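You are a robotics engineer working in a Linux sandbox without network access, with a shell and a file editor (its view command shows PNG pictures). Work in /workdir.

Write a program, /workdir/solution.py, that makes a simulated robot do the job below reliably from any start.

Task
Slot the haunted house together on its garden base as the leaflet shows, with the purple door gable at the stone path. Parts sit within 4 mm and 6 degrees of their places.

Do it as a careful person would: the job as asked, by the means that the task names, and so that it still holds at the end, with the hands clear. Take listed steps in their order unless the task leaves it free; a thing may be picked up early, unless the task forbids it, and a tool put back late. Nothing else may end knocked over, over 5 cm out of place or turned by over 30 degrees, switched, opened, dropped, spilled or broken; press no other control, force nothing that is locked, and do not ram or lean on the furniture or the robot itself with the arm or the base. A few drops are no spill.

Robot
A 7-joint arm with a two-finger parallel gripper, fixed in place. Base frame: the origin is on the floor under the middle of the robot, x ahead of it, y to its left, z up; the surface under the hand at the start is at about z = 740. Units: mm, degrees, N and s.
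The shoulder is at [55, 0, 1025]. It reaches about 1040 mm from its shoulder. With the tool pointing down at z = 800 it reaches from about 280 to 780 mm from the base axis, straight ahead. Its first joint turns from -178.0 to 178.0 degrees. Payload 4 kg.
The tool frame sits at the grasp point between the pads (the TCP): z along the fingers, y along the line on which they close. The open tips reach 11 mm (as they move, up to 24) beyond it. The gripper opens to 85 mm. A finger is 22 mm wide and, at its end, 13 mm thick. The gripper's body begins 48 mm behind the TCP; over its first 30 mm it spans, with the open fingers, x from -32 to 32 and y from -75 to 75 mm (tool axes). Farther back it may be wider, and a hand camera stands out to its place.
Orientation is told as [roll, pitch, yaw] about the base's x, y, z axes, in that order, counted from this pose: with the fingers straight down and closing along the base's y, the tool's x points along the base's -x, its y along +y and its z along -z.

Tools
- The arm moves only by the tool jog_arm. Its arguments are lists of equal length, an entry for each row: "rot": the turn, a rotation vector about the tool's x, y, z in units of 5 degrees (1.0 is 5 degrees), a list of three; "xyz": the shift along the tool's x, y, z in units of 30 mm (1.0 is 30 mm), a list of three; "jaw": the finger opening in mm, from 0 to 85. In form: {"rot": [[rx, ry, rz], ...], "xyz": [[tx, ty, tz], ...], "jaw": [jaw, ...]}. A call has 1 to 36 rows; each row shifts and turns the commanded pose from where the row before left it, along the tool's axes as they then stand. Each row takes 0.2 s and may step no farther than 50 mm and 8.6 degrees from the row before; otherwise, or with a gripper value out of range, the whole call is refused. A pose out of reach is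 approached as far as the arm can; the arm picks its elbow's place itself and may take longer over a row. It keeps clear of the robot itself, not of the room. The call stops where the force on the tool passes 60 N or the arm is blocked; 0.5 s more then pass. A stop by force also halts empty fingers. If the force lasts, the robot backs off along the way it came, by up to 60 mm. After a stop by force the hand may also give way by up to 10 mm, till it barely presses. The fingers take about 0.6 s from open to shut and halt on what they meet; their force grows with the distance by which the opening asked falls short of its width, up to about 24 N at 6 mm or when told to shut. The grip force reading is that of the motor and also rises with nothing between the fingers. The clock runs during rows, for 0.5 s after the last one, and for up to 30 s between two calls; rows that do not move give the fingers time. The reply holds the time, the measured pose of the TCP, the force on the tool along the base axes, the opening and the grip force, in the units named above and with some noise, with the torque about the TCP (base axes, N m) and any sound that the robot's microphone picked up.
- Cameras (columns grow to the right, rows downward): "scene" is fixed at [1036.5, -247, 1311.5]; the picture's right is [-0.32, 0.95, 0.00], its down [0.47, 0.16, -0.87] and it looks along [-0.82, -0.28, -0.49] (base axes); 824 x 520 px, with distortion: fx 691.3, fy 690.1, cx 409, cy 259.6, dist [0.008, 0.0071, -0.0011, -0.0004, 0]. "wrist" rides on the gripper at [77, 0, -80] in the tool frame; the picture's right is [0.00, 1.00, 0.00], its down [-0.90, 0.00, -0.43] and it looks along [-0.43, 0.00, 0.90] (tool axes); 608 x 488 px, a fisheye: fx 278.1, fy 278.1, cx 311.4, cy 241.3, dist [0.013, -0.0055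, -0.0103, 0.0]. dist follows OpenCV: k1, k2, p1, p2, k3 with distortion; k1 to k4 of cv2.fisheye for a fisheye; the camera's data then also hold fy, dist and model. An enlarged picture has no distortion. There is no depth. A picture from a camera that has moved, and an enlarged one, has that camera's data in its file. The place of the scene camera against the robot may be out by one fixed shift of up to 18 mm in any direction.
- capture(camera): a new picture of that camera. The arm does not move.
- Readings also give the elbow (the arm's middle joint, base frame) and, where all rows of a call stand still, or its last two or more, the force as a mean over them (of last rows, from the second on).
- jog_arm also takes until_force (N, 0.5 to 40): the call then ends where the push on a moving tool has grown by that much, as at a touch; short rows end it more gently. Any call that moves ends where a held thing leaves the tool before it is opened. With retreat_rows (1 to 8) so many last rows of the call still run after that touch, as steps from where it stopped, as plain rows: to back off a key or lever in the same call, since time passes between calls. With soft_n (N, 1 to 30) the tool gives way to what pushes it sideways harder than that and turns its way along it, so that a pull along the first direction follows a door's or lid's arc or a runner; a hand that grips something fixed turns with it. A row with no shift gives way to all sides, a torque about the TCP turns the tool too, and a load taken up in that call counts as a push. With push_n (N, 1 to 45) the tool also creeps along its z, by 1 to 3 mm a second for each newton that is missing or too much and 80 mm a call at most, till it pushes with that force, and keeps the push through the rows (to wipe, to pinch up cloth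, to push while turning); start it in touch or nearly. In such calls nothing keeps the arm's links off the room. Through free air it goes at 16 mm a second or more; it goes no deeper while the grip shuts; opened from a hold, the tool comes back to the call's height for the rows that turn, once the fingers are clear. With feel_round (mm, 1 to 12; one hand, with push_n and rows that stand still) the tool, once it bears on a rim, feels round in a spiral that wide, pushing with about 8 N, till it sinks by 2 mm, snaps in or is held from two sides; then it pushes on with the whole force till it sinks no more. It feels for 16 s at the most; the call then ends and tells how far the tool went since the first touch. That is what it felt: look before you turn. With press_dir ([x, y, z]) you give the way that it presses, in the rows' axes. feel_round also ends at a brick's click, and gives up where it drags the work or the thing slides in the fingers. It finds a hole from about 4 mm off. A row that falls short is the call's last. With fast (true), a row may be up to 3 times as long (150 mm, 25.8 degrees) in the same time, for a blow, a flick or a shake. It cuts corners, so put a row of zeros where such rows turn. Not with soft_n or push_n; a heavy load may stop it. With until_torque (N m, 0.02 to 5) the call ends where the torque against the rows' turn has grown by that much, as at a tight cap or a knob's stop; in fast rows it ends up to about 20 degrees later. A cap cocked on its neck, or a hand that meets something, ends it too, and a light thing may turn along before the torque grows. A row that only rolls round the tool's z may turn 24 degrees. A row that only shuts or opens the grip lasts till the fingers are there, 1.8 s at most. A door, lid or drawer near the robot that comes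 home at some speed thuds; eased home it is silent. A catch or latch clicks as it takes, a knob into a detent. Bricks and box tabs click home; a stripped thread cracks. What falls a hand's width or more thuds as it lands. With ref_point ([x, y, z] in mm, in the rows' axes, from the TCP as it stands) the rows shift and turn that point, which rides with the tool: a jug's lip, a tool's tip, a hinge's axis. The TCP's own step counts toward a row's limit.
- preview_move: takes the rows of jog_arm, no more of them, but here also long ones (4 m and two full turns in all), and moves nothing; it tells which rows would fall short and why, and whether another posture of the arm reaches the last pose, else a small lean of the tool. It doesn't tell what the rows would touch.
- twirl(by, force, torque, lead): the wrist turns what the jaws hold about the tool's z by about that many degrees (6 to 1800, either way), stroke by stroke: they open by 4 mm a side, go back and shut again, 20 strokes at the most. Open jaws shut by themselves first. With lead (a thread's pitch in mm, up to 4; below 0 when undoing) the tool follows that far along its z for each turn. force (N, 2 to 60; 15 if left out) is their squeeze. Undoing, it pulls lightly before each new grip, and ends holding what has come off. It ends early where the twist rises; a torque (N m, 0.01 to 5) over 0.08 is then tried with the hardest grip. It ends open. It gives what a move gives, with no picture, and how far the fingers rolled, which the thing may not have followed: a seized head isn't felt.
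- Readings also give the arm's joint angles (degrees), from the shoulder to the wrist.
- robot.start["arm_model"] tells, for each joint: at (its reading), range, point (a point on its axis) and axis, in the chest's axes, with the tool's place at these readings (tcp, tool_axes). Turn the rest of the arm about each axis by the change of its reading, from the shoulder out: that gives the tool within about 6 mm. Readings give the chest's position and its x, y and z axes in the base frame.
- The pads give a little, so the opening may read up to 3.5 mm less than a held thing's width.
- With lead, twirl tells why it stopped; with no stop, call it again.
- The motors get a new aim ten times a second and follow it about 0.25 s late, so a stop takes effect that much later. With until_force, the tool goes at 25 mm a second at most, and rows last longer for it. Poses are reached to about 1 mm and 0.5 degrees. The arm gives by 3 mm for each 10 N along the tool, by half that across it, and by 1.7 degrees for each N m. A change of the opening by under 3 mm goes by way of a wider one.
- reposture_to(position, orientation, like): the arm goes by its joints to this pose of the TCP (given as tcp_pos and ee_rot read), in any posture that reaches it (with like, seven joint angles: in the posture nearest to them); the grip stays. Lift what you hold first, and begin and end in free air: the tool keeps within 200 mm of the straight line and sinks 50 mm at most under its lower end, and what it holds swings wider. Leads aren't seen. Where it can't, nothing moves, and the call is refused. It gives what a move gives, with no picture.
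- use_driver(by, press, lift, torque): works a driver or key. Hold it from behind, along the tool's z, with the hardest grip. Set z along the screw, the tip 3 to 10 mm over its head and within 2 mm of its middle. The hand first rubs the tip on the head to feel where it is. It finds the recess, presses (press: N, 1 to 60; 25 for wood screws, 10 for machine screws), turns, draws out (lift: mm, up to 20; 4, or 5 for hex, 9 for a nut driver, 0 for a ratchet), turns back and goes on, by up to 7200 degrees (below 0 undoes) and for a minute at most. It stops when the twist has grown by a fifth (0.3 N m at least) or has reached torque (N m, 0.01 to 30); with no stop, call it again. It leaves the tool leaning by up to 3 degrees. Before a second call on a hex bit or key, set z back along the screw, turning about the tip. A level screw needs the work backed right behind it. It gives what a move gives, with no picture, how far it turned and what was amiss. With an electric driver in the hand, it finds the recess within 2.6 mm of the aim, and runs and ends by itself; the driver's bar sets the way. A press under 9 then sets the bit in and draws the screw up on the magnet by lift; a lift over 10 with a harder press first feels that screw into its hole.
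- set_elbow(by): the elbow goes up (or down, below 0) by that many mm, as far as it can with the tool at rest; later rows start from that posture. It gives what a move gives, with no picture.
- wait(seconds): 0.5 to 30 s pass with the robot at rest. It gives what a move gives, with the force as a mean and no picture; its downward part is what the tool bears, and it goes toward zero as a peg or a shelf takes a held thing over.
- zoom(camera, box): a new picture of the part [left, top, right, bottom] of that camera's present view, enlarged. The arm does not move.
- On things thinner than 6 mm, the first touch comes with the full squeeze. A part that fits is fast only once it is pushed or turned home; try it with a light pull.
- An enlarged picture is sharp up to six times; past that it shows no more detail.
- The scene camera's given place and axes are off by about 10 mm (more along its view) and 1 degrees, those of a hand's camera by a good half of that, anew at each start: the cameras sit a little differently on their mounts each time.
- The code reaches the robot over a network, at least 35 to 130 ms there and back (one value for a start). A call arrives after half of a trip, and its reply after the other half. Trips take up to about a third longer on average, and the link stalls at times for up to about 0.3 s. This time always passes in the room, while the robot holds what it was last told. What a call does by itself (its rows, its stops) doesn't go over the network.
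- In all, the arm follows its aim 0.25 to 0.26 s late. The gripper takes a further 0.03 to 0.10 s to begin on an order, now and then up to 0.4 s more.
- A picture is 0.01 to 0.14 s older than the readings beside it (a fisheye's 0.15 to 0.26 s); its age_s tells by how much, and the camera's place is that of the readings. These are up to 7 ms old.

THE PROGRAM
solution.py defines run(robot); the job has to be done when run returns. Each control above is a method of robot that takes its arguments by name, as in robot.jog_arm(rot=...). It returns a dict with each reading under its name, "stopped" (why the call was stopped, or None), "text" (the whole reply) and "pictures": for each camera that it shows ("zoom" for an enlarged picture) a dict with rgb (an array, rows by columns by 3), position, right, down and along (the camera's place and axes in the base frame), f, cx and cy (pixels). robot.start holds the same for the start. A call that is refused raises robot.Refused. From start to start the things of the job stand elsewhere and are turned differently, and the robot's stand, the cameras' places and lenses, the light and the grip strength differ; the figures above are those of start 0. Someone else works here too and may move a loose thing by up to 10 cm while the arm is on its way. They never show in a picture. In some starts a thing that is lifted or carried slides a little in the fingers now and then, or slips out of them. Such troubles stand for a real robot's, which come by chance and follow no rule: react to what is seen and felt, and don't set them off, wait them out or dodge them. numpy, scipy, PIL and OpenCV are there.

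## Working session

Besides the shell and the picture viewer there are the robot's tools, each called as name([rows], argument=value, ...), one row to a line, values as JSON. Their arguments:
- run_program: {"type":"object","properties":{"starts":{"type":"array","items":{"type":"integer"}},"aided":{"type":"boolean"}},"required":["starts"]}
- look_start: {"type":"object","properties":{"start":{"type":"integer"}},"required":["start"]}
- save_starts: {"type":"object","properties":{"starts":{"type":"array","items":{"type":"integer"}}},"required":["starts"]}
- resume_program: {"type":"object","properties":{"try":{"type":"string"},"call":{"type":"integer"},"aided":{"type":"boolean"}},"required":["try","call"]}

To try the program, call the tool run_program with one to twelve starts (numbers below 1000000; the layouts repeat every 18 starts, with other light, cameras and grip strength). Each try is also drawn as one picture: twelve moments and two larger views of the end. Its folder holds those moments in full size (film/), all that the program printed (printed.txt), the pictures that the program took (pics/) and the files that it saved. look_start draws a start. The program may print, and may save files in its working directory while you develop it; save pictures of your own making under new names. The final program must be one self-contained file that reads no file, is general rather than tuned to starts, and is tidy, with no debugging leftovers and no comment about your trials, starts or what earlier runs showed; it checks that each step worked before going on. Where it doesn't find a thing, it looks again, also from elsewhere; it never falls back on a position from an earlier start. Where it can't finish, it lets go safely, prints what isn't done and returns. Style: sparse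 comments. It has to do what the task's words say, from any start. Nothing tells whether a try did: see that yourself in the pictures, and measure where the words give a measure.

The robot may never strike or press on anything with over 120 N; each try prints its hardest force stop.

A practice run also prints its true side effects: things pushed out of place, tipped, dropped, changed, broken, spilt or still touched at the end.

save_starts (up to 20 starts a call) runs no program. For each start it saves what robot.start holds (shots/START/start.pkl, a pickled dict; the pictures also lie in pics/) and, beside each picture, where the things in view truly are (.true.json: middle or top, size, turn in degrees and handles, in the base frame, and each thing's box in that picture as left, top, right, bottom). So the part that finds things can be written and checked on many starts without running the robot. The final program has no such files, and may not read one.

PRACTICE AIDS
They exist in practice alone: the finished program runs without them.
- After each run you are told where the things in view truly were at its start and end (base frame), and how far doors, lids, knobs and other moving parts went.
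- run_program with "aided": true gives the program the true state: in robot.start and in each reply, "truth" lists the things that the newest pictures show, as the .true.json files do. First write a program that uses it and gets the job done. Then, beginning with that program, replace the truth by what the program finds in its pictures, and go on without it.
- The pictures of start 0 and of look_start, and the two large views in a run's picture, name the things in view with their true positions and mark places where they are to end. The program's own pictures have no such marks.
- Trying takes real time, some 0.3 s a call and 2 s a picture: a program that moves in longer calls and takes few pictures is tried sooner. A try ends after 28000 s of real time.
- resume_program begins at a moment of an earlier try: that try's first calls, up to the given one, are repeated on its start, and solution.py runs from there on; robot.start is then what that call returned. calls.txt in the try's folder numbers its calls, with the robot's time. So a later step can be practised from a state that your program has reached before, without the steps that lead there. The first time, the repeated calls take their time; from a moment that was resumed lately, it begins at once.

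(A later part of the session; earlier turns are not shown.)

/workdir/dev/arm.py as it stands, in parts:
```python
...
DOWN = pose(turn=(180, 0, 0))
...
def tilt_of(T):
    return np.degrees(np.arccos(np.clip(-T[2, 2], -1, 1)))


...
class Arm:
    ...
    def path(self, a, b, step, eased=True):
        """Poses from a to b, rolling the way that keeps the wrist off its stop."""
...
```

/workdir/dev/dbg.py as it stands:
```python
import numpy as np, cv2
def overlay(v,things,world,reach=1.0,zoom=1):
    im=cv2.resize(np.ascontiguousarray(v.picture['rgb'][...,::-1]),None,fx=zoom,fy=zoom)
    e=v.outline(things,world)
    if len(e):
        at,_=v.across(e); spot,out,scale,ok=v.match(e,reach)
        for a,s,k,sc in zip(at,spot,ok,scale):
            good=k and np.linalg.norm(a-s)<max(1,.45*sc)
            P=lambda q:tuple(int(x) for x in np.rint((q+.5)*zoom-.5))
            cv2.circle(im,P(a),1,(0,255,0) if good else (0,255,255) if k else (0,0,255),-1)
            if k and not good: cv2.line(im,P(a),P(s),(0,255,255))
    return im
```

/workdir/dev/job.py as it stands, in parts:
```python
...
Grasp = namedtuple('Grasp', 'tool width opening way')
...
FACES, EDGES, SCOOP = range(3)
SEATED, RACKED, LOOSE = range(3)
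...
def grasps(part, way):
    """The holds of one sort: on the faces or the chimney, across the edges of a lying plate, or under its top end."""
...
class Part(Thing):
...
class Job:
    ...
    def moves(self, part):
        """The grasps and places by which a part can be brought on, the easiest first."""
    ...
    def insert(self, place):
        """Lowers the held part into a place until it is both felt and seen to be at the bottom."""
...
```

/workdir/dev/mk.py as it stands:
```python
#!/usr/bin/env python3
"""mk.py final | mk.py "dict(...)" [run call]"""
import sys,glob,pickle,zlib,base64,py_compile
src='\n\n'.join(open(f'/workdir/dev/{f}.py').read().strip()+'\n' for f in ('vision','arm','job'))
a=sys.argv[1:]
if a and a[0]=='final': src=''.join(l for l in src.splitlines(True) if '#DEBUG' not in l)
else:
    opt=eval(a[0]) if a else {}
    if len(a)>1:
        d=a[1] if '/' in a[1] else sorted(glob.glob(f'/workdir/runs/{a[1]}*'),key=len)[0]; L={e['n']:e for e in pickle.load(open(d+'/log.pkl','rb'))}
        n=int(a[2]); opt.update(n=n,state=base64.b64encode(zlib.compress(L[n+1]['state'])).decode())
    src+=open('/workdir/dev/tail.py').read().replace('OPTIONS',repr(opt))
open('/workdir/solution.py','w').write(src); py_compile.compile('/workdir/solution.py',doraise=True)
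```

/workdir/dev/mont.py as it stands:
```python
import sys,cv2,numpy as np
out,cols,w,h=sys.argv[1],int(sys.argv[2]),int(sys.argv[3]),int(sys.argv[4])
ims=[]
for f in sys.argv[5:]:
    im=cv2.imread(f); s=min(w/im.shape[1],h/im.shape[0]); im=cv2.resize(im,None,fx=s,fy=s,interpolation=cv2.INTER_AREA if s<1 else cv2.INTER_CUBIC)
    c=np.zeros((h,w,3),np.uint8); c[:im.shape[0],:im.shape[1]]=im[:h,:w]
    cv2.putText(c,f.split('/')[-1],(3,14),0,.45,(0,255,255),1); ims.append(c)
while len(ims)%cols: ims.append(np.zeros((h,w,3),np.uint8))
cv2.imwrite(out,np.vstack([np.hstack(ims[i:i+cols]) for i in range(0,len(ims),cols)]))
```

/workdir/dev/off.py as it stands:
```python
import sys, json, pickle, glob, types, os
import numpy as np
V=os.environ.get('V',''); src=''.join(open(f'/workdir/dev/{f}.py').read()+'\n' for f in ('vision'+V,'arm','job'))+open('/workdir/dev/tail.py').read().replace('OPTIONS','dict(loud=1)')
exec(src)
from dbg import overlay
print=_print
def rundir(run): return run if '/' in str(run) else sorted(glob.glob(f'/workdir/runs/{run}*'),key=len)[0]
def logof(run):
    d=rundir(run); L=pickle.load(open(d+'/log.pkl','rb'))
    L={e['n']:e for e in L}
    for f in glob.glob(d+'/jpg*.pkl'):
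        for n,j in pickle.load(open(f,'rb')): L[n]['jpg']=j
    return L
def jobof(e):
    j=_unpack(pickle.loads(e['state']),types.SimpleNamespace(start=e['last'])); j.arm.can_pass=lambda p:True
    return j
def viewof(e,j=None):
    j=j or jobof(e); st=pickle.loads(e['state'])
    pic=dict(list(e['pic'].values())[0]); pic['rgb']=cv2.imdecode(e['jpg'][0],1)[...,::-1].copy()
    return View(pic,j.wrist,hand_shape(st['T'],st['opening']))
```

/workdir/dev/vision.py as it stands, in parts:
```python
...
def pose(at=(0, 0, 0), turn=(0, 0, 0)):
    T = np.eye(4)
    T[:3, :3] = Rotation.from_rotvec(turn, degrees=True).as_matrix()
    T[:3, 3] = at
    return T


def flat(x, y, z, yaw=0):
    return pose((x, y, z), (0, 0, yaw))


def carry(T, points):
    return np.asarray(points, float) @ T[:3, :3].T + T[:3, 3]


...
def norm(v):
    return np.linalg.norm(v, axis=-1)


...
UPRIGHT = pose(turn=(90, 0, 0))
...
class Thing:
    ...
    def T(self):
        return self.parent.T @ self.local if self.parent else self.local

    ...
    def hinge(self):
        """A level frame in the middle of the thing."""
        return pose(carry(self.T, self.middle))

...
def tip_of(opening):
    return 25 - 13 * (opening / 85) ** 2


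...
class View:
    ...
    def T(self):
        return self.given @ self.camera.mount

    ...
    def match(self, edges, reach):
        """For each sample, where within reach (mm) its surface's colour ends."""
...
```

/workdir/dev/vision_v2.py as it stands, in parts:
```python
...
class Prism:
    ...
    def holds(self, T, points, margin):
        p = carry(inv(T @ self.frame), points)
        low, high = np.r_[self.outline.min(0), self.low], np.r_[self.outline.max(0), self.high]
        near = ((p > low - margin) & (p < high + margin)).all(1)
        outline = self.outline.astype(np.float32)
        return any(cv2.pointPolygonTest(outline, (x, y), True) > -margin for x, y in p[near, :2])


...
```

View /workdir/runs/021_start123/film.png

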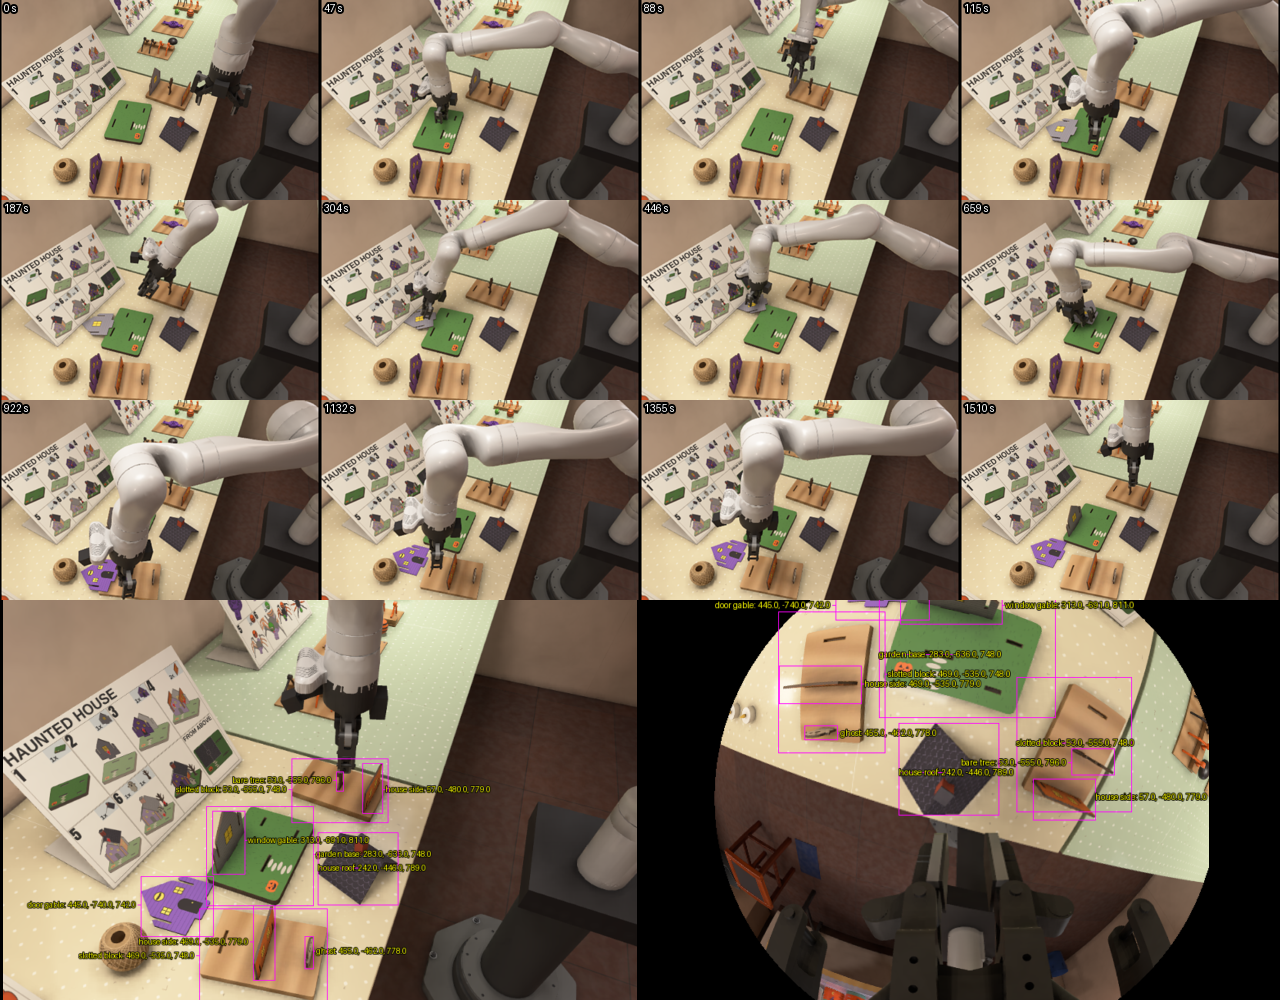

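```bash
cd /workdir; cat dev/why.py dev/t15.py; cat > dev/cases.py <<'E'
"""collects the states after each first successful inspect that follows a drop"""
import sys,re; sys.path.insert(0,'/workdir/dev')
from off import *
out=[]
for d in sorted(glob.glob('/workdir/runs/0[12]*')):
    if not os.path.exists(d+'/dbg.txt') or d.split('/')[-1]<'015': continue
    txt=open(d+'/dbg.txt').read().split('\n')
    if not any('inspect' in l for l in txt): continue
    L={e['n']:e for e in pickle.load(open(d+'/log.pkl','rb'))}; fresh=False
    for k,line in enumerate(txt):
        if 'slipped' in line or 'left the tool' in line: fresh='nat' if 'left the tool' in line else 'sab'
        m=re.match(r'\[(\d+) \d+s\] inspect (\D+) (\S+)',line)
        if m and fresh and float(m[3])>=.55 and int(m[1])+1 in L:
            n=int(m[1]); e=L[n+1]
            try: j=jobof(e)
            except Exception as x: print(d,n,x); continue
            out.append((d.split('/')[-1],n,m[2],fresh,{k:e[k] for k in('state','last')})); fresh=False
pickle.dump(out,open('/workdir/dev/cases.pkl','wb')); print(len(out))
E
OMP_NUM_THREADS=1 python3 dev/cases.py; cat > dev/t16.py <<'E'
import sys,re,time; sys.path.insert(0,'/workdir/dev')
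from off import *
import off; off.print=lambda *a:None
C=pickle.load(open('/workdir/dev/cases.pkl','rb')); good=tot=0
for run,n,kind,how,e in C:
    j=jobof(e); ps=[p for p in j.parts if p.kind==kind and p.stage==LOOSE and p in j.world]
    if not ps: print(run,n,kind,how,'in a slot'); continue
    p=ps[0]; t=time.time(); mv=j.moves(p); c=p.hinge[:3,3]; tot+=1; good+=bool(mv)
    print(run,n,kind,how,'r',round(norm((c-j.arm.shoulder)[:2])),'z',round(c[2]-j.table),'n',p.T[2,:3].round(2),f'{time.time()-t:.0f}s',(round(mv[0][0]),mv[0][1].way,mv[0][1].width,round(tilt_of(p.T@mv[0][1].tool))) if mv else 'NONE <<<<<<')
print(good,tot)
E
OMP_NUM_THREADS=1 timeout 550 python3 dev/t16.py
```

```text
"""why.py run n kind"""
import sys,time; sys.path.insert(0,'/workdir/dev')
from off import *
L=logof(sys.argv[1]); j=jobof(L[int(sys.argv[2])]); kind=sys.argv[3]
for p in j.parts:
    if p.kind!=kind or p.stage==SEATED: continue
    relief=j.relief(p); print(p.kind,p.stage,'in base',vector_of(inv(j.base.T)@p.hinge)[:3].round(), 'axes z', p.T[2,:3].round(2))
    gap=lambda T,o:min(relief.gaps(carry(lifted(T,h),hand_points(o))).min() for h in (2,25,50,80))
    for way in (FACES,EDGES,SCOOP):
        g=[(round(gap(way_in(p,p.T,g),g.opening)),round(tilt_of(way_in(p,p.T,g))),round(j.arm.stretch(way_in(p,p.T,g))),g.tool[::2,3].round().tolist()) for g in grasps(p,way) if tilt_of(way_in(p,p.T,g))<62]
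        print(' way',way,len(list(j.takes(p,p.T,way,relief))),sorted(g,reverse=True)[:5])
    for pl in j.places(p):
        print(' place',vector_of(pl.local).round(),sorted([round(gap(pl.stand.T@pl.local@g.tool,g.opening),1) for g in grasps(p,FACES)])[-4:])
    if p.stage==LOOSE: print(' ledges',len(list(j.ledges(p,relief))))
import sys,time; sys.path.insert(0,'/workdir/dev')
from off import *
a=sys.argv[1:]; ims=[]
for run,n in zip(a[::2],a[1::2]):
    L=logof(run); j=jobof(L[int(n)+1]) 
    for p in j.parts:
        if p.stage!=LOOSE or p not in j.world: continue
        t=time.time(); o=sorted(j.drags(p),key=lambda o:o[0]); print(run,n,p.kind,len(o),round(time.time()-t,1),'moves',len(j.moves(p)),[(round(c),round(bearing(s))) for c,_,s in o[:6]],p.T[2,:3].round(2))
        r=j.relief(p); im=cv2.cvtColor(((r.map-j.table)*1.2+40).clip(0,255).astype(np.uint8),cv2.COLOR_GRAY2BGR)
        sk=carry(p.T,p.skin); im[r.cells(sk)]=np.c_[np.zeros(len(sk)),(sk[:,2]-j.table)*3,np.full(len(sk),255)].clip(0,255)
        c=r.cells(p.hinge[:3,3]); im=cv2.resize(im[c[0]-90:c[0]+90,c[1]-90:c[1]+90],None,fx=3,fy=3,interpolation=0)
        if o:
            _,T,s=o[0]; tip=carry(T,(0,0,25)); px=lambda q:tuple(int(v) for v in ((q-p.hinge[:3,3])[1::-1]*1.5+270))
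            cv2.arrowedLine(im,px(tip),px(tip+s),(0,255,0),2); cv2.line(im,px(carry(T,(0,-13,25))),px(carry(T,(0,13,25))),(255,0,0),2)
        f=f'/tmp/d{len(ims)}.png'; cv2.imwrite(f,im); ims.append(f)
os.system(f'python3 /workdir/dev/mont.py /workdir/dev/m.png 3 480 480 '+' '.join(ims))
79
015_start10 38 window gable nat r 622 z 18 n [ 0.  1. -0.] 1s (136, 1, 70.9, 0)
015_start10 60 window gable nat r 654 z 18 n [-0.  1. -0.] 1s (139, 1, 70.9, 0)
015_start10 84 window gable nat r 680 z 18 n [0. 1. 0.] 1s (142, 1, 70.9, 0)
015_start10 112 window gable nat r 736 z 16 n [ 0.26  0.97 -0.04] 0s NONE <<<<<<
015_start17 213 ghost nat in a slot
015_start2 41 window gable nat r 618 z 18 n [0. 1. 0.] 2s (130, 1, 70.9, 0)
015_start2 129 window gable nat r 535 z 15 n [-0.16  0.98  0.07] 1s (141, 1, 70.9, 10)
015_start2 156 window gable nat r 536 z 15 n [-0.17  0.98  0.07] 1s (140, 1, 70.9, 10)
016_start11 44 window gable sab r 628 z 19 n [0. 1. 0.] 4s (124, 2, 4, 90)
016_start5 44 window gable sab r 597 z 18 n [0.01 1.   0.02] 2s (133, 1, 70.9, 1)
016_start7 43 window gable nat r 457 z 13 n [-0.    0.99 -0.17] 1s (150, 1, 40, 10)
017_start1 45 window gable sab r 604 z 57 n [-0.2  -0.82  0.54] 0s (68, 0, 4, 59)
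017_start1 107 door gable sab r 689 z 83 n [-0. -0.  1.] 3s (9, 0, 4, 0)
017_start1 173 side sab r 584 z 17 n [ 0.   -0.91 -0.41] 0s NONE <<<<<<
017_start1 255 tree sab r 522 z 47 n [-0.17 -0.78  0.61] 0s NONE <<<<<<
017_start11 47 window gable sab r 617 z 12 n [-0.06  0.99 -0.16] 4s (144, 1, 70.9, 10)
017_start11 166 door gable sab in a slot
017_start11 197 side sab r 505 z 2 n [ 0.    1.   -0.01] 1s (167, 1, 70, 1)
017_start11 332 roof sab r 614 z 64 n [0.   0.02 1.  ] 2s (26, 0, 20, 1)
017_start11 392 ghost sab r 564 z 14 n [ 0.37  0.89 -0.26] 6s (186, 1, 34, 27)
017_start11 491 tree sab in a slot
017_start13 48 window gable sab r 654 z 11 n [ 0.   -0.99 -0.15] 1s (155, 1, 70.9, 8)
017_start13 143 door gable sab r 633 z 18 n [ 0.01  1.   -0.01] 1s (223, 1, 40, 1)
017_start13 934 side sab r 667 z 19 n [-0. -1. -0.] 1s (145, 1, 70, 0)
017_start13 1054 roof sab r 501 z 56 n [-0.13  0.01  0.99] 3s (12, 0, 20, 8)
017_start13 1115 ghost sab in a slot
017_start13 1148 tree sab r 561 z 32 n [ 0.9  -0.    0.43] 0s (46, 0, 4, 17)
017_start3 48 window gable sab r 616 z 83 n [-0.  0.  1.] 5s (18, 0, 4, 8)
017_start3 104 door gable sab r 690 z 60 n [ 0.   -0.77  0.63] 1s (36, 0, 4, 51)
017_start3 164 side sab in a slot
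017_start3 225 roof sab in a slot
017_start3 259 ghost sab in a slot
017_start5 47 window gable sab r 733 z 14 n [-0.04 -0.98 -0.18] 1s (243, 1, 40, 11)
017_start5 136 door gable sab r 711 z 82 n [ 0. -0.  1.] 3s (16, 0, 4, 8)
017_start5 197 side sab r 659 z 104 n [-0.45  0.67  0.59] 2s (81, 0, 4, 42)
017_start5 308 roof sab r 611 z 133 n [0.48 0.03 0.88] 2s (22, 0, 20, 29)
017_start5 370 ghost sab r 537 z 11 n [-0.29 -0.93 -0.22] 4s (149, 1, 34, 21)
017_start5 572 tree sab r 607 z 18 n [-0.01 -1.   -0.  ] 0s NONE <<<<<<
017_start6 45 window gable sab r 678 z 83 n [0. 0. 1.] 3s (48, 0, 4, 4)
017_start6 105 door gable sab r 598 z 18 n [-0. -1.  0.] 1s (135, 1, 70.9, 0)
017_start6 194 side sab in a slot
017_start6 226 ghost sab r 634 z 18 n [-0.01  1.    0.  ] 3s (145, 1, 66.9, 0)
017_start7 96 door gable sab r 708 z 83 n [0. 0. 1.] 2s (14, 0, 4, 8)
017_start7 249 ghost sab r 635 z 11 n [-0.24  0.95  0.21] 2s (160, 1, 29.5, 19)
017_start7 339 tree sab r 547 z 19 n [-0.17 -0.98 -0.04] 1s (188, 1, 22, 10)
017_start8 47 window gable sab r 695 z 3 n [-0. -1. -0.] 1s (246, 1, 79.4, 0)
017_start8 193 door gable sab r 717 z 83 n [-0.  0.  1.] 1s (20, 0, 4, 12)
017_start8 266 side sab r 662 z 52 n [-0. -0.  1.] 2s (6, 0, 4, 0)
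019_start109 45 window gable sab in a slot
019_start109 188 ghost sab in a slot
019_start109 256 tree sab r 580 z 18 n [-0.01 -1.    0.02] 2s (135, 1, 13.5, 1)
019_start111 46 window gable sab r 624 z 2 n [-0.    1.    0.01] 1s (150, 1, 70.9, 0)
019_start111 97 window gable nat r 605 z 18 n [-0.  1.  0.] 1s (113, 2, 4, 90)
019_start111 256 door gable nat r 696 z 56 n [-0.   -0.79  0.62] 1s (40, 0, 4, 52)
019_start111 313 side sab r 677 z 17 n [-0.  1.  0.] 1s (208, 1, 70, 0)
019_start111 506 tree sab r 577 z 17 n [-0.16 -0.95  0.26] 2s (143, 1, 13.5, 18)
019_start113 46 window gable sab r 595 z 17 n [ 0.  1. -0.] 0s (143, 1, 40, 0)
019_start113 156 side sab r 665 z 18 n [ 0. -1.  0.] 0s NONE <<<<<<
019_start113 402 tree sab r 663 z 18 n [ 0.19 -0.94  0.29] 1s (149, 1, 13.5, 20)
019_start114 46 window gable sab r 671 z 83 n [-0.  0.  1.] 2s (51, 0, 4, 8)
019_start114 102 door gable nat in a slot
019_start114 160 side sab r 629 z 18 n [-0. -1. -0.] 0s (229, 1, 70, 0)
019_start114 304 ghost sab r 570 z 14 n [ 0.01  0.93 -0.37] 4s (145, 1, 29.5, 22)
019_start114 333 ghost sab r 568 z 14 n [-0.01 -0.94 -0.35] 3s (141, 1, 29.5, 20)
019_start114 419 tree sab r 587 z 18 n [ 0.03 -1.    0.02] 2s (121, 1, 13.5, 2)
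019_start115 48 window gable sab r 512 z 67 n [-0.  0.  1.] 2s (5, 0, 4, 0)
019_start115 126 side sab r 561 z 16 n [ 0.18 -0.97 -0.14] 0s NONE <<<<<<
019_start115 251 ghost sab r 676 z 15 n [-0.01  0.92 -0.38] 0s NONE <<<<<<
019_start115 375 tree sab r 415 z 47 n [0.01 0.79 0.61] 1s (168, 1, 13.5, 38)
019_start116 146 window gable nat in a slot
019_start116 711 window gable nat r 564 z 66 n [0.   0.64 0.77] 1s (36, 0, 4, 41)
019_start116 1845 door gable nat r 622 z 18 n [ 0.  1. -0.] 0s (202, 1, 40, 0)
019_start119 107 side sab r 449 z 18 n [-0.  1. -0.] 1s (199, 1, 70, 0)
019_start119 247 ghost sab r 561 z 11 n [ 0.02  0.96 -0.29] 3s (143, 1, 29.5, 17)
019_start121 47 window gable sab r 677 z 83 n [-0. -0.  1.] 1s (13, 0, 4, 4)
019_start121 127 side sab r 599 z 18 n [-0.  1. -0.] 0s (145, 1, 70, 0)
019_start121 301 tree sab r 615 z 26 n [ 1.    0.   -0.02] 0s (58, 0, 4, 43)
021_start123 68 window gable nat r 793 z 13 n [ 0.   -0.99 -0.16] 0s NONE <<<<<<
021_start123 378 door gable nat r 786 z 15 n [-0.02  0.98 -0.19] 0s NONE <<<<<<
58 67
```

```bash
cd /workdir; cat > /tmp/sub.py <<'E'
def sub(f,a,b,n=1):
    f='/workdir/dev/'+f+'.py'; s=open(f).read(); assert s.count(a)>=1,(f,a); assert n==0 or s.count(a)==n,(f,a,s.count(a)); open(f,'w').write(s.replace(a,b))
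E
python3 - <<'E'
import sys; sys.path.insert(0,'/tmp')
from sub import sub
sub('job',"""# Where a plate has edges for both pads: the middle, the way across and the width.
GABLE_SPANS = [(53.5, 35.4, 0, 70.9), (-53.5, 35.4, 0, 70.9), (0, -13.5, 90, 40), (0, 83.2, 90, 79.4)]
SPANS = {'window gable': GABLE_SPANS, 'door gable': GABLE_SPANS, 'side': [(x, 35, 0, 70) for x in (0, 22, -22, 52, -52)],
         'ghost': [(0, 22, 0, 66.9), (0, 8, 90, 34), (0, 47, 90, 29.5), (0, -13.5, 90, 22)],
         'tree': [(0, 25, 90, 13.5), (0, -13.5, 90, 22)]}
""","""# Where a plate has edges for both pads: the middle, the way across, the width, and a shift for leaning fingers.
GABLE_SPANS = [(53.5, 35.4, 0, 70.9, -6.5), (-53.5, 35.4, 0, 70.9, 6.5), (0, -13.5, 90, 40, 7), (0, 83.2, 90, 79.4, -6.5)]
SPANS = {'window gable': GABLE_SPANS, 'door gable': GABLE_SPANS,
         'side': [(x, 35, 0, 70, -x / 10) for x in (0, 22, -22, 52, -52)],
         'ghost': [(0, 22, 0, 66.9, 0), (0, 8, 90, 34, -6), (0, 47, 90, 29.5, -6), (0, -13.5, 90, 22, 7)],
         'tree': [(0, 25, 90, 13.5, 0), (0, -13.5, 90, 22, 7)]}
""")
sub('job',"""        return [Grasp(flat(x, 0, z, face) @ UPRIGHT @ flat(0, 0, tip_of(min(width + 11, 85)) - 2, across + yaw) @ DOWN,
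                      width, min(width + 11, 85), way)
                for x, z, across, width in SPANS.get(part.kind, []) for face in (0, 180) for yaw in (0, 180)]
""","""        holds = []
        for lean, (x, z, across, width, shift), face, yaw in product((0, 28, -28), SPANS.get(part.kind, []), (0, 180), (0, 180)):
            side, opening = np.sign(lean), min(width + 11, 85)
            spot = flat(x, 0, z) @ UPRIGHT @ flat(0, 0, 0, across) @ pose((shift * abs(side), 0, 0), (face, 0, 0))
            holds.append(Grasp(spot @ flat(0, 0, 0, yaw) @ pose((-3.5 * side, 0, 2), (0, lean, 0))
                               @ pose((11 * side, 0, -tip_of(opening))), width, opening, way))
        return holds
""")
sub('job',"if tilt_of(give) < 5 and","if tilt_of(give) < 35 and")
sub('vision',"from functools import cache\n","from functools import cache\nfrom itertools import product\n")
E
cat > /tmp/t.py <<'E'
import sys; sys.path.insert(0,'/workdir/dev')
from off import *
p=Part('door gable',np.eye(4))
for k,g in enumerate(grasps(p,EDGES)):
    t=tip_of(g.opening); c=carry(g.tool,[(11,0,t),(-11,0,t),(0,0,-100)]); 
    if k%16 in (0,1,2,8,9): print(k,g.width,c.round(1).tolist())
E
python3 /tmp/t.py
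```

```text
0 70.9 [[64.5, -2.0, 35.4], [42.5, -2.0, 35.4], [53.5, 110.9, 35.4]]
1 70.9 [[42.5, -2.0, 35.4], [64.5, -2.0, 35.4], [53.5, 110.9, 35.4]]
2 70.9 [[64.5, 2.0, 35.4], [42.5, 2.0, 35.4], [53.5, -110.9, 35.4]]
8 40 [[0.0, -2.0, -2.5], [-0.0, -2.0, -24.5], [0.0, 118.3, -13.5]]
9 40 [[-0.0, -2.0, -24.5], [0.0, -2.0, -2.5], [0.0, 118.3, -13.5]]
16 70.9 [[62.9, 8.3, 35.4], [43.5, -2.0, 35.4], [0.2, 102.9, 35.4]]
17 70.9 [[31.1, 8.3, 35.4], [50.5, -2.0, 35.4], [93.8, 102.9, 35.4]]
18 70.9 [[62.9, -8.3, 35.4], [43.5, 2.0, 35.4], [0.2, -102.9, 35.4]]
24 40 [[0.0, 8.3, 9.4], [0.0, -2.0, -10.0], [-0.0, 109.4, -56.8]]
25 40 [[-0.0, 8.3, -22.4], [0.0, -2.0, -3.0], [0.0, 109.4, 43.8]]
32 70.9 [[50.5, -2.0, 35.4], [31.1, 8.3, 35.4], [93.8, 102.9, 35.4]]
33 70.9 [[43.5, -2.0, 35.4], [62.9, 8.3, 35.4], [0.2, 102.9, 35.4]]
34 70.9 [[50.5, 2.0, 35.4], [31.1, -8.3, 35.4], [93.8, -102.9, 35.4]]
40 40 [[0.0, -2.0, -3.0], [-0.0, 8.3, -22.4], [0.0, 109.4, 43.8]]
41 40 [[0.0, -2.0, -10.0], [0.0, 8.3, 9.4], [-0.0, 109.4, -56.8]]
```

```bash
cd /workdir; OMP_NUM_THREADS=1 timeout 550 python3 dev/t16.py | awk '/NONE/ || /, (2[4-9]|3[0-9])\)$/ || NF==2'; python3 dev/mk.py "dict(loud=1,steps=['window gable'])" 021_start123 68
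```

```text
015_start10 112 window gable nat r 736 z 16 n [ 0.26  0.97 -0.04] 0s (201, 1, 40, 34)
017_start1 173 side sab r 584 z 17 n [ 0.   -0.91 -0.41] 0s NONE <<<<<<
017_start11 392 ghost sab r 564 z 14 n [ 0.37  0.89 -0.26] 3s (184, 1, 34, 27)
017_start5 308 roof sab r 611 z 133 n [0.48 0.03 0.88] 1s (22, 0, 20, 29)
017_start5 572 tree sab r 607 z 18 n [-0.01 -1.   -0.  ] 0s NONE <<<<<<
017_start7 339 tree sab r 547 z 19 n [-0.17 -0.98 -0.04] 1s (171, 1, 22, 32)
019_start113 156 side sab r 665 z 18 n [ 0. -1.  0.] 0s NONE <<<<<<
019_start115 126 side sab r 561 z 16 n [ 0.18 -0.97 -0.14] 0s NONE <<<<<<
019_start115 375 tree sab r 415 z 47 n [0.01 0.79 0.61] 3s (166, 1, 13.5, 38)
63 67
```

resume_program(try="021_start123", call=68, aided=true)

```text
start 123: the program ran to its end; ended at 867 s after 431 calls; force stops 0; side effects: none; picture: runs/022_start123/film.png
truly, at the start (base frame, mm): garden base middle [262.0, -656.0, 748.0], turned -168.0 degrees; door gable middle [522.0, -638.0, 811.0], turned -161.0 degrees; window gable middle [50.0, -631.0, 811.0], turned 178.0 degrees; bare tree middle [53.0, -557.0, 796.0], turned 178.0 degrees; ghost middle [473.0, -496.0, 778.0], turned -161.0 degrees; house side middle [498.0, -567.0, 779.0], turned -161.0 degrees; house side middle [56.0, -482.0, 779.0], turned 178.0 degrees; house roof middle [242.0, -446.0, 789.0], turned -19.0 degrees; slotted block middle [498.0, -567.0, 748.0], turned -161.0 degrees; slotted block middle [53.0, -557.0, 748.0], turned 178.0 degrees
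truly, at the end (base frame, mm): garden base middle [321.0, -630.0, 748.0], turned -171.0 degrees; door gable middle [522.0, -638.0, 811.0], turned -161.0 degrees; window gable middle [357.0, -681.0, 811.0], turned -172.0 degrees; bare tree middle [47.0, -554.0, 796.0], turned 175.0 degrees; ghost middle [473.0, -496.0, 778.0], turned -161.0 degrees; house side middle [498.0, -567.0, 779.0], turned -161.0 degrees; house side middle [53.0, -479.0, 779.0], turned 175.0 degrees; house roof middle [242.0, -446.0, 789.0], turned -19.0 degrees; slotted block middle [47.0, -554.0, 748.0], turned 175.0 degrees; slotted block middle [498.0, -567.0, 748.0], turned -161.0 degrees; leaflet middle [256.0, -899.0, 873.0], turned 173.0 degrees; ball of twine middle [547.0, -743.0, 776.0], turned 171.0 degrees
  8.4  0. ] [-0. 10. 24.  9. -9. 90.]
[458 794s]   relocate base 0.86 [-0.02 -0.34  0.    0.    0.    0.03]
[460 798s]   relocate base 0.93 [ 0.42  0.03  0.    0.    0.   -0.02]
[465 810s]   relocate base 0.92 [ 0.58 -1.07  0.    0.    0.   -0.06]
[466 810s]     preview would fall short: row 1, 2, 3, 4, 5, 6, 7, 8, 9 (row 1: joint 7 at its end (1 is at the shoulder); short by 3.0 mm and 1.0 degrees; another posture of
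[467 810s]     preview would fall short: row 2, 3, 4, 5, 6, 7, 8, 9, 10 (row 2: joint 7 at its end (1 is at the shoulder); short by 23.0 mm and 9.0 degrees; another posture 
[468 810s]     preview would fall short: row 10, 11, 12, 13, 14, 15 (row 10: joint 6 at its end (1 is at the shoulder); short by 40.0 mm and 21.0 degrees; another posture of
[469 810s]     preview every row is in reach
[469 810s] plan window gable cost 87 stage 1>0 on base way 0 4 at [ 0. 94.] tilt 48 48 stretch 658 719 twist 87 75
[471 817s]   relocate rack 0.90 [0.7  0.65 0.   0.   0.   0.06]
[473 818s]   relocate rack 0.92 [-0.36 -0.15  0.    0.    0.   -0.02]
[477 825s]   at grip False [-0.79 -0.62 -0.11 -0.36  0.1   0.24] [0.1, -0.6, -0.6]
[478 826s]   grip 3.7 21.6 [0.6, 0.1, 0.0]
[479 826s]   hold 0.93 [0.35 0.93] [ 0.09  0.4   0.01 -0.16  0.09 -0.03]
[479 826s]      truth: est-true [ 0.3  0.4 -0. ] tilt est/true 0.1 0 
[481 828s]   hold 0.93 [0.35 0.62 0.93 0.93 0.93 0.85 0.84 0.67 0.66 0.47 0.29 0.3  0.18 0.16 0.11] [-0.02  0.25  0.    0.03 -0.01 -0.13]
[481 828s]      truth: est-true [ 0.   0.4 -0.1] tilt est/true 0.2 0 
[483 835s]   relocate base 0.81 [ 0.01 -0.09  0.    0.    0.   -0.12]
[485 841s]   relocate base 0.94 [-0.35  0.34  0.    0.    0.    0.07]
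[486 841s]   hold 0.92 [0.35 0.68 0.92 0.92 0.92 0.83 0.82 0.55 0.53 0.4  0.24 0.24 0.23 0.12 0.11] [-0.09 -0.23  0.27 -0.02  0.02  0.13]
[486 841s]      truth: est-true [ 0.4  0.7 -0.2] tilt est/true 0.2 0 
[489 847s]   entry [-0.26  0.35 13.58] [ 0.12 -0.19 -0.26]
[490 850s]   down True [0.07 0.24 0.38] [-0.1, -0.1, 0.8]
[491 850s]   relocate base 0.94 [0.1 0.3 0.  0.  0.  0. ]
[492 850s]   hold 0.92 [0.35 0.59 0.92 0.92 0.92 0.83 0.82 0.56 0.56 0.4  0.24 0.23 0.23 0.12 0.11] [ 0.09  0.   -0.09 -0.03 -0.14  0.02]
[492 850s]      truth: est-true [-0.3  0.2  0.3] tilt est/true 0.2 0 
[492 850s]   seated True [ 0.3  -0.12  0.29]
[496 860s]   relocate base 0.85 [-0.31 -0.6   0.    0.    0.   -0.11]
[497 860s]   check 0.85 [ 1.1   0.11  0.03 -0.11 -0.09 -0.07]
[499 867s] The house is together.
real 953 cpu 148
```

```bash
cd /workdir; grep -v "relocate\|hunt" runs/022_start123/dbg.txt | cut -c1-230 | head -120
```

```text
[69 153s]     preview every row is in reach
[69 153s] plan window gable cost 253 stage 2>2 on rack way 1 40 at [ -0. -10.] tilt 19 28 stretch 640 661 twist -15 -96
[73 166s]   at grip False [-0.62 -1.15  2.22 -0.06  0.1  -0.09] [-0.1, -0.2, -0.3]
[74 168s] Setback: the grip missed the window gable
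[92 214s] inspect window gable 0.92 [ 334.5 -591.1  757.1] [[-0.0, -0.0, 1.0], [-0.15, 0.99, 0.0]]
[92 214s]      truth: est-true [ 0.5 -0.5  0.2] tilt est/true 90.0 90 
[93 214s]     preview every row is in reach
[93 214s] plan window gable cost 145 stage 2>2 on base way 1 70.9 at [54. 35.] tilt 0 0 stretch 660 707 twist -101 -11
[98 235s]   at grip False [-1.12 -0.24 -0.05  0.01 -0.16 -0.22] [0.4, -0.3, 0.8]
[99 236s]   grip 71.1 25.2 [0.6, -2.4, 5.2]
[100 236s]   hold 0.86 [0.35 0.86] [-1.25  0.57  0.12 -0.01  0.2   0.82]
[100 236s]      truth: est-true [-0.2 -0.7  0.1] tilt est/true 90.0 90 
[102 238s]   hold 0.80 [0.35 0.8 ] [ 0.24  0.24 -0.22  0.07  0.46  0.03]
[102 238s]      truth: est-true [-0.1 -0.6  0.6] tilt est/true 90.1 90 
[105 246s]   laid 11.999997186522819 [-0.85 -0.13 -0.21] 71.1
[115 261s] inspect window gable 0.88 [ 257.9 -617.8  757.5] [[0.0, -0.0, 1.0], [-0.99, -0.12, 0.0]]
[115 261s]      truth: est-true [-0.4 -0.1 -0. ] tilt est/true 89.8 90 
[116 261s]     preview would fall short: row 9, 10 (row 9: joint 4, 6 at its end (1 is at the shoulder); short by 22.0 mm and 15.0 degrees; another posture of the arm reache
[117 261s]     preview every row is in reach
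[117 261s] plan window gable cost 101 stage 2>1 on rack way 2 4 at [  0. 138.] tilt 50 0 stretch 667 656 twist -4 -92
[122 281s]   at grip False [ 0.49  0.11  2.18 -0.1  -0.08  0.15] [-0.7, -1.0, -0.7]
[124 283s]   pinch 11.0 26.1 [0.2, -0.9, 2.0]
[124 283s]      truth: est-true [ 0.  -2.2  5.1] tilt est/true 89.8 88 <<<<<
[126 287s]   grip 4.0 22.1 [0.1, -0.5, 0.0]
[127 287s]   hold 0.93 [0.35 0.7  0.77 0.93 0.93 0.6 ] [ 0.17  0.39  0.24 -0.72  0.02 -0.04]
[127 287s]      truth: est-true [ 0.2 -0.2 -1. ] tilt est/true 50.8 51 
[129 289s]   hold 0.93 [0.35 0.75 0.75 0.93 0.93 0.85] [ 0.08  0.45 -0.8  -0.06  0.09 -0.11]
[129 289s]      truth: est-true [-0.5 -0.7 -1.9] tilt est/true 50.8 51 
[134 304s]   hold 0.93 [0.35 0.93 0.93 0.93 0.93 0.93] [ 0.34 -0.57  0.02  0.52 -0.08  0.08]
[134 304s]      truth: est-true [ 0.1  0.3 -2. ] tilt est/true 0.7 1 
[138 310s]   entry [-0.04 -0.12 13.96] [-0.03 -0.08  0.28]
[139 313s]   down True [ 0.04  0.38 -1.34] [-0.2, -1.2, -0.3]
[141 313s]   hold 0.93 [0.35 0.93 0.93 0.93 0.93 0.93] [-0.41  0.09  0.06  0.23 -0.14 -0.04]
[141 313s]      truth: est-true [ 0.3 -0.5 -1.3] tilt est/true 0.3 0 
[141 313s]   seated True [-0.07 -0.05 -1.28]
[146 320s]   check 0.90 [ 0.3  -0.03 -0.21  0.09 -0.11  0.37]
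[147 320s]     preview every row is in reach
[147 320s] plan window gable cost 76 stage 1>0 on base way 0 4 at [ 0. 94.] tilt 32 32 stretch 662 725 twist -91 74
[152 330s]   at grip False [-0.27 -0.15  0.56 -0.31 -0.2  -0.15] [0.0, -0.1, -0.1]
[153 331s]   grip 4.1 22.2 [-0.8, -0.9, -0.5]
[154 331s]   hold 0.92 [0.35 0.92] [-0.86  0.42  0.09 -0.1   0.36  0.03]
[154 331s]      truth: est-true [ 0.2 -0.2  0.1] tilt est/true 0.4 0 
[156 333s]   hold 0.93 [0.35 0.67 0.93 0.93 0.93 0.78 0.93 0.35 0.33 0.33 0.31 0.31 0.17 0.16 0.16 0.18] [ 0.13  0.07 -0.23  0.04 -0.07  0.01]
[156 333s]      truth: est-true [ 0.1 -0.4 -0.6] tilt est/true 0.3 0 
[162 351s]   hold 0.93 [0.35 0.63 0.93 0.93 0.7  0.67 0.67 0.66 0.67 0.44 0.33 0.3  0.3  0.24 0.19 0.18] [ 1.02 -0.2   0.78  0.02 -0.06  0.08]
[162 351s]      truth: est-true [-0.9  0.2  5.5] tilt est/true 0.1 2 <<<<<
[165 356s]   entry [-0.17  0.12 15.13] [ 0.12 -0.13  0.04]
[166 358s]   down True [-0.79 -0.13  8.23] [-0.2, -0.8, 1.1]
[168 358s]   hold 0.92 [0.35 0.79 0.92 0.92 0.77 0.76 0.79 0.71 0.54 0.39 0.35 0.31 0.29 0.2  0.23 0.17] [-0.28  0.07 -0.98 -0.04  0.08 -0.  ]
[168 358s]      truth: est-true [-1.6 -0.6  4.2] tilt est/true 0.4 3 <<<<<
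[168 358s]   seated True [3.3  0.06 7.26]
[171 362s]   hold 0.92 [0.35 0.77 0.92 0.92 0.75 0.72 0.7  0.68 0.67 0.4  0.37 0.33 0.31 0.25 0.23 0.15] [ 0.09 -0.08  0.17  0.05 -0.01  0.01]
[171 362s]      truth: est-true [-0.8  0.1  4.3] tilt est/true 0.4 3 <<<<<
[173 366s]   entry [ 0.41  0.26 14.62] [ 0.11  0.3  -0.06]
[174 369s]   down True [0.24 0.11 7.12] [0.0, -0.1, 0.2]
[176 369s]   hold 0.93 [0.35 0.69 0.93 0.92 0.93 0.79 0.8  0.59 0.42 0.4  0.38 0.33 0.31 0.21 0.19 0.18] [-0.43  0.04 -0.46  0.04  0.04 -0.09]
[176 369s]      truth: est-true [-0.8 -0.1  4.6] tilt est/true 0.1 2 <<<<<
[176 369s]   seated True [3.   0.17 6.66]
[179 372s]   hold 0.92 [0.35 0.8  0.92 0.92 0.73 0.75 0.72 0.66 0.55 0.4  0.36 0.32 0.31 0.18 0.24 0.22] [ 0.35  0.13  0.13 -0.09 -0.03  0.04]
[179 372s]      truth: est-true [-0.9  0.1  4.1] tilt est/true 0.3 2 <<<<<
[182 378s]   entry [ 0.64 -0.82 14.19] [-0.01 -0.11 -0.07]
[183 380s]   down True [-0.24 -2.03  6.49] [-1.1, -0.9, 1.7]
[185 380s]   hold 0.94 [0.35 0.78 0.94 0.94 0.78 0.79 0.78 0.69 0.54 0.4  0.34 0.32 0.31 0.24 0.18 0.17] [-0.01 -0.01 -0.05  0.03 -0.01 -0.07]
[185 380s]      truth: est-true [-1.1 -0.3  4.4] tilt est/true 0.0 2 <<<<<
[185 380s]   seated True [2.82 0.06 6.44]
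[188 384s]   hold 0.93 [0.35 0.78 0.93 0.91 0.77 0.79 0.79 0.74 0.55 0.4  0.36 0.32 0.31 0.25 0.23 0.15] [-0.12  0.04  0.18  0.07  0.04 -0.05]
[188 384s]      truth: est-true [-0.6 -0.1  4.4] tilt est/true 0.2 2 <<<<<
[188 384s] Setback: the place of the window gable is out of reach
[194 402s]   hold 0.93 [0.35 0.54 0.93 0.93 0.73 0.72 0.69 0.68 0.55 0.34 0.33 0.32 0.31 0.3  0.16 0.15] [-0.15  0.09 -0.21 -0.1  -0.03  0.07]
[194 402s]      truth: est-true [-0.1 -0.2  3.8] tilt est/true 0.2 2 <<<<<
[195 405s]   entry [-0.15 -0.18 15.5 ] [-0.01  0.28 -0.06]
[196 408s]   down True [-0.25  0.32  6.  ] [-0.3, 0.4, 0.3]
[198 408s]   hold 0.92 [0.35 0.52 0.92 0.92 0.75 0.77 0.76 0.75 0.68 0.31 0.28 0.27 0.26 0.24 0.17 0.17] [ 0.18 -0.01 -0.03 -0.03  0.02  0.02]
[198 408s]      truth: est-true [-0.7 -0.8  3.9] tilt est/true 0.4 2 <<<<<
[198 408s]   seated True [-2.4   0.09  5.97]
[201 411s]   hold 0.93 [0.35 0.59 0.93 0.93 0.75 0.76 0.76 0.75 0.68 0.37 0.32 0.31 0.3  0.18 0.16 0.15] [ 0.02  0.05 -0.09  0.05 -0.04 -0.1 ]
[201 411s]      truth: est-true [-1.1 -0.7  4.6] tilt est/true 0.4 2 <<<<<
[203 415s]   entry [-0.18  0.13 14.29] [-0.46  0.2   0.11]
[204 417s]   down True [0.24 0.01 6.09] [0.6, 0.8, 1.0]
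[206 417s]   hold 0.92 [0.35 0.56 0.92 0.92 0.79 0.8  0.8  0.79 0.56 0.38 0.33 0.32 0.3  0.18 0.17 0.17] [-0.22 -0.3   0.01  0.02  0.04  0.14]
[206 417s]      truth: est-true [-0.8 -0.5  4.1] tilt est/true 0.4 2 <<<<<
[206 417s]   seated True [-2.32  0.01  6.09]
[209 421s]   hold 0.93 [0.35 0.53 0.93 0.93 0.73 0.77 0.76 0.75 0.74 0.35 0.32 0.31 0.31 0.14 0.16 0.15] [ 0.2   0.16  0.07 -0.04 -0.08 -0.04]
[209 421s]      truth: est-true [-0.9 -0.7  4.4] tilt est/true 0.4 2 <<<<<
[210 425s]   entry [ 0.35  0.27 15.16] [-0.36  0.14  0.44]
[211 427s]   down True [0.21 0.6  6.26] [0.3, -0.4, 0.0]
[213 427s]   hold 0.93 [0.35 0.69 0.93 0.93 0.93 0.78 0.8  0.8  0.36 0.35 0.34 0.31 0.31 0.21 0.17 0.17] [-0.25  0.11 -0.32 -0.03  0.05 -0.05]
[213 427s]      truth: est-true [-0.5 -0.6  3.9] tilt est/true 0.3 2 <<<<<
[213 427s]   seated True [-2.11  0.13  5.94]
[216 431s]   hold 0.94 [0.35 0.64 0.75 0.94 0.75 0.76 0.76 0.76 0.68 0.35 0.32 0.31 0.3  0.18 0.17 0.15] [ 0.33 -0.02 -0.12  0.05 -0.    0.  ]
[216 431s]      truth: est-true [-0.4 -0.7  4.3] tilt est/true 0.4 2 <<<<<
[221 439s]   entry [-0.17  0.01 13.61] [ 0.14 -0.01 -0.25]
[222 442s]   down True [0.01 0.49 5.51] [-0.5, -0.3, 1.9]
[224 442s]   hold 0.93 [0.35 0.57 0.93 0.93 0.77 0.77 0.76 0.76 0.59 0.48 0.26 0.25 0.16 0.18 0.17 0.17] [-0.15  0.07  0.06 -0.01  0.01 -0.04]
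[224 442s]      truth: est-true [-0.1 -0.2  3.5] tilt est/true 0.2 2 <<<<<
[224 442s]   seated True [-1.92  0.47  5.57]
[227 446s]   hold 0.94 [0.35 0.51 0.94 0.94 0.93 0.77 0.74 0.76 0.58 0.39 0.38 0.36 0.35 0.17 0.16 0.14] [ 0.05  0.04 -0.27 -0.02 -0.05 -0.01]
[227 446s]      truth: est-true [-0.2 -0.5  3.3] tilt est/true 0.3 2 <<<<<
[228 451s]   entry [ 0.35  1.76 15.6 ] [ 0.25 -0.06 -0.18]
[229 452s]   down True [ 0.34  1.86 15.6 ] [0.3, 0.2, 0.5]
[231 452s]   hold 0.91 [0.35 0.49 0.91 0.89 0.73 0.73 0.72 0.71 0.67 0.41 0.22 0.19 0.17 0.17 0.16 0.14] [ 0.25 -0.2   0.35  0.02 -0.    0.07]
[231 452s]      truth: est-true [-1.1  0.1  3.9] tilt est/true 0.2 2 <<<<<
[231 452s]   seated True [ 0.09  1.86 15.95]
[234 456s]   hold 0.94 [0.35 0.51 0.94 0.94 0.67 0.73 0.74 0.74 0.75 0.3  0.29 0.27 0.26 0.17 0.16 0.14] [-0.1  -0.04 -0.08 -0.01 -0.03  0.05]
[234 456s]      truth: est-true [-0.8 -0.2  4.2] tilt est/true 0.2 2 <<<<<
[235 460s]   entry [-0.02 -1.26 14.97] [ 0.32 -0.03  0.  ]
[236 463s]   down True [-0.37 -0.73  5.57] [-0.6, 0.6, 0.4]
[238 463s]   hold 0.93 [0.35 0.62 0.93 0.93 0.93 0.77 0.76 0.76 0.55 0.28 0.27 0.24 0.19 0.17 0.18 0.23] [-0.43  0.09 -0.43 -0.03  0.07 -0.06]
[238 463s]      truth: est-true [-0.2 -0.1  3.1] tilt est/true 0.3 1 <<<<<
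[238 463s]   seated True [-1.75  0.18  5.14]
[243 471s]   check 0.91 [-0.59 -0.26 -0.25 -0.01 -0.06  0.46]
[244 471s]     preview every row is in reach
[244 471s] plan window gable cost 119 stage 1>0 on base way 0 4 at [ 0. 94.] tilt 52 52 stretch 662 729 twist 87 75
[249 486s]   at grip False [-0.32 -0.51 -0.05 -0.17 -0.    0.06] [-0.3, -0.6, 0.5]
[250 488s]   grip 3.9 22.0 [0.8, 0.1, -0.5]
[251 488s]   hold 0.93 [0.35 0.93] [-0.75  0.32  0.01 -0.16  0.06  0.02]
[251 488s]      truth: est-true [-0.3  0.3 -0. ] tilt est/true 0.1 0 
[253 490s]   hold 0.93 [0.35 0.62 0.93 0.93 0.93 0.74 0.62 0.62 0.27 0.26 0.92 0.15 0.26 0.15 0.13] [-0.22  0.12 -0.01  0.04 -0.03 -0.08]
[253 490s]      truth: est-true [-0.4  0.4 -0.2] tilt est/true 0.1 0 
[256 496s] find base 0.26 0.00 [ 319.4 -610.2  755.3   -0.    -0.  -165.2]
```

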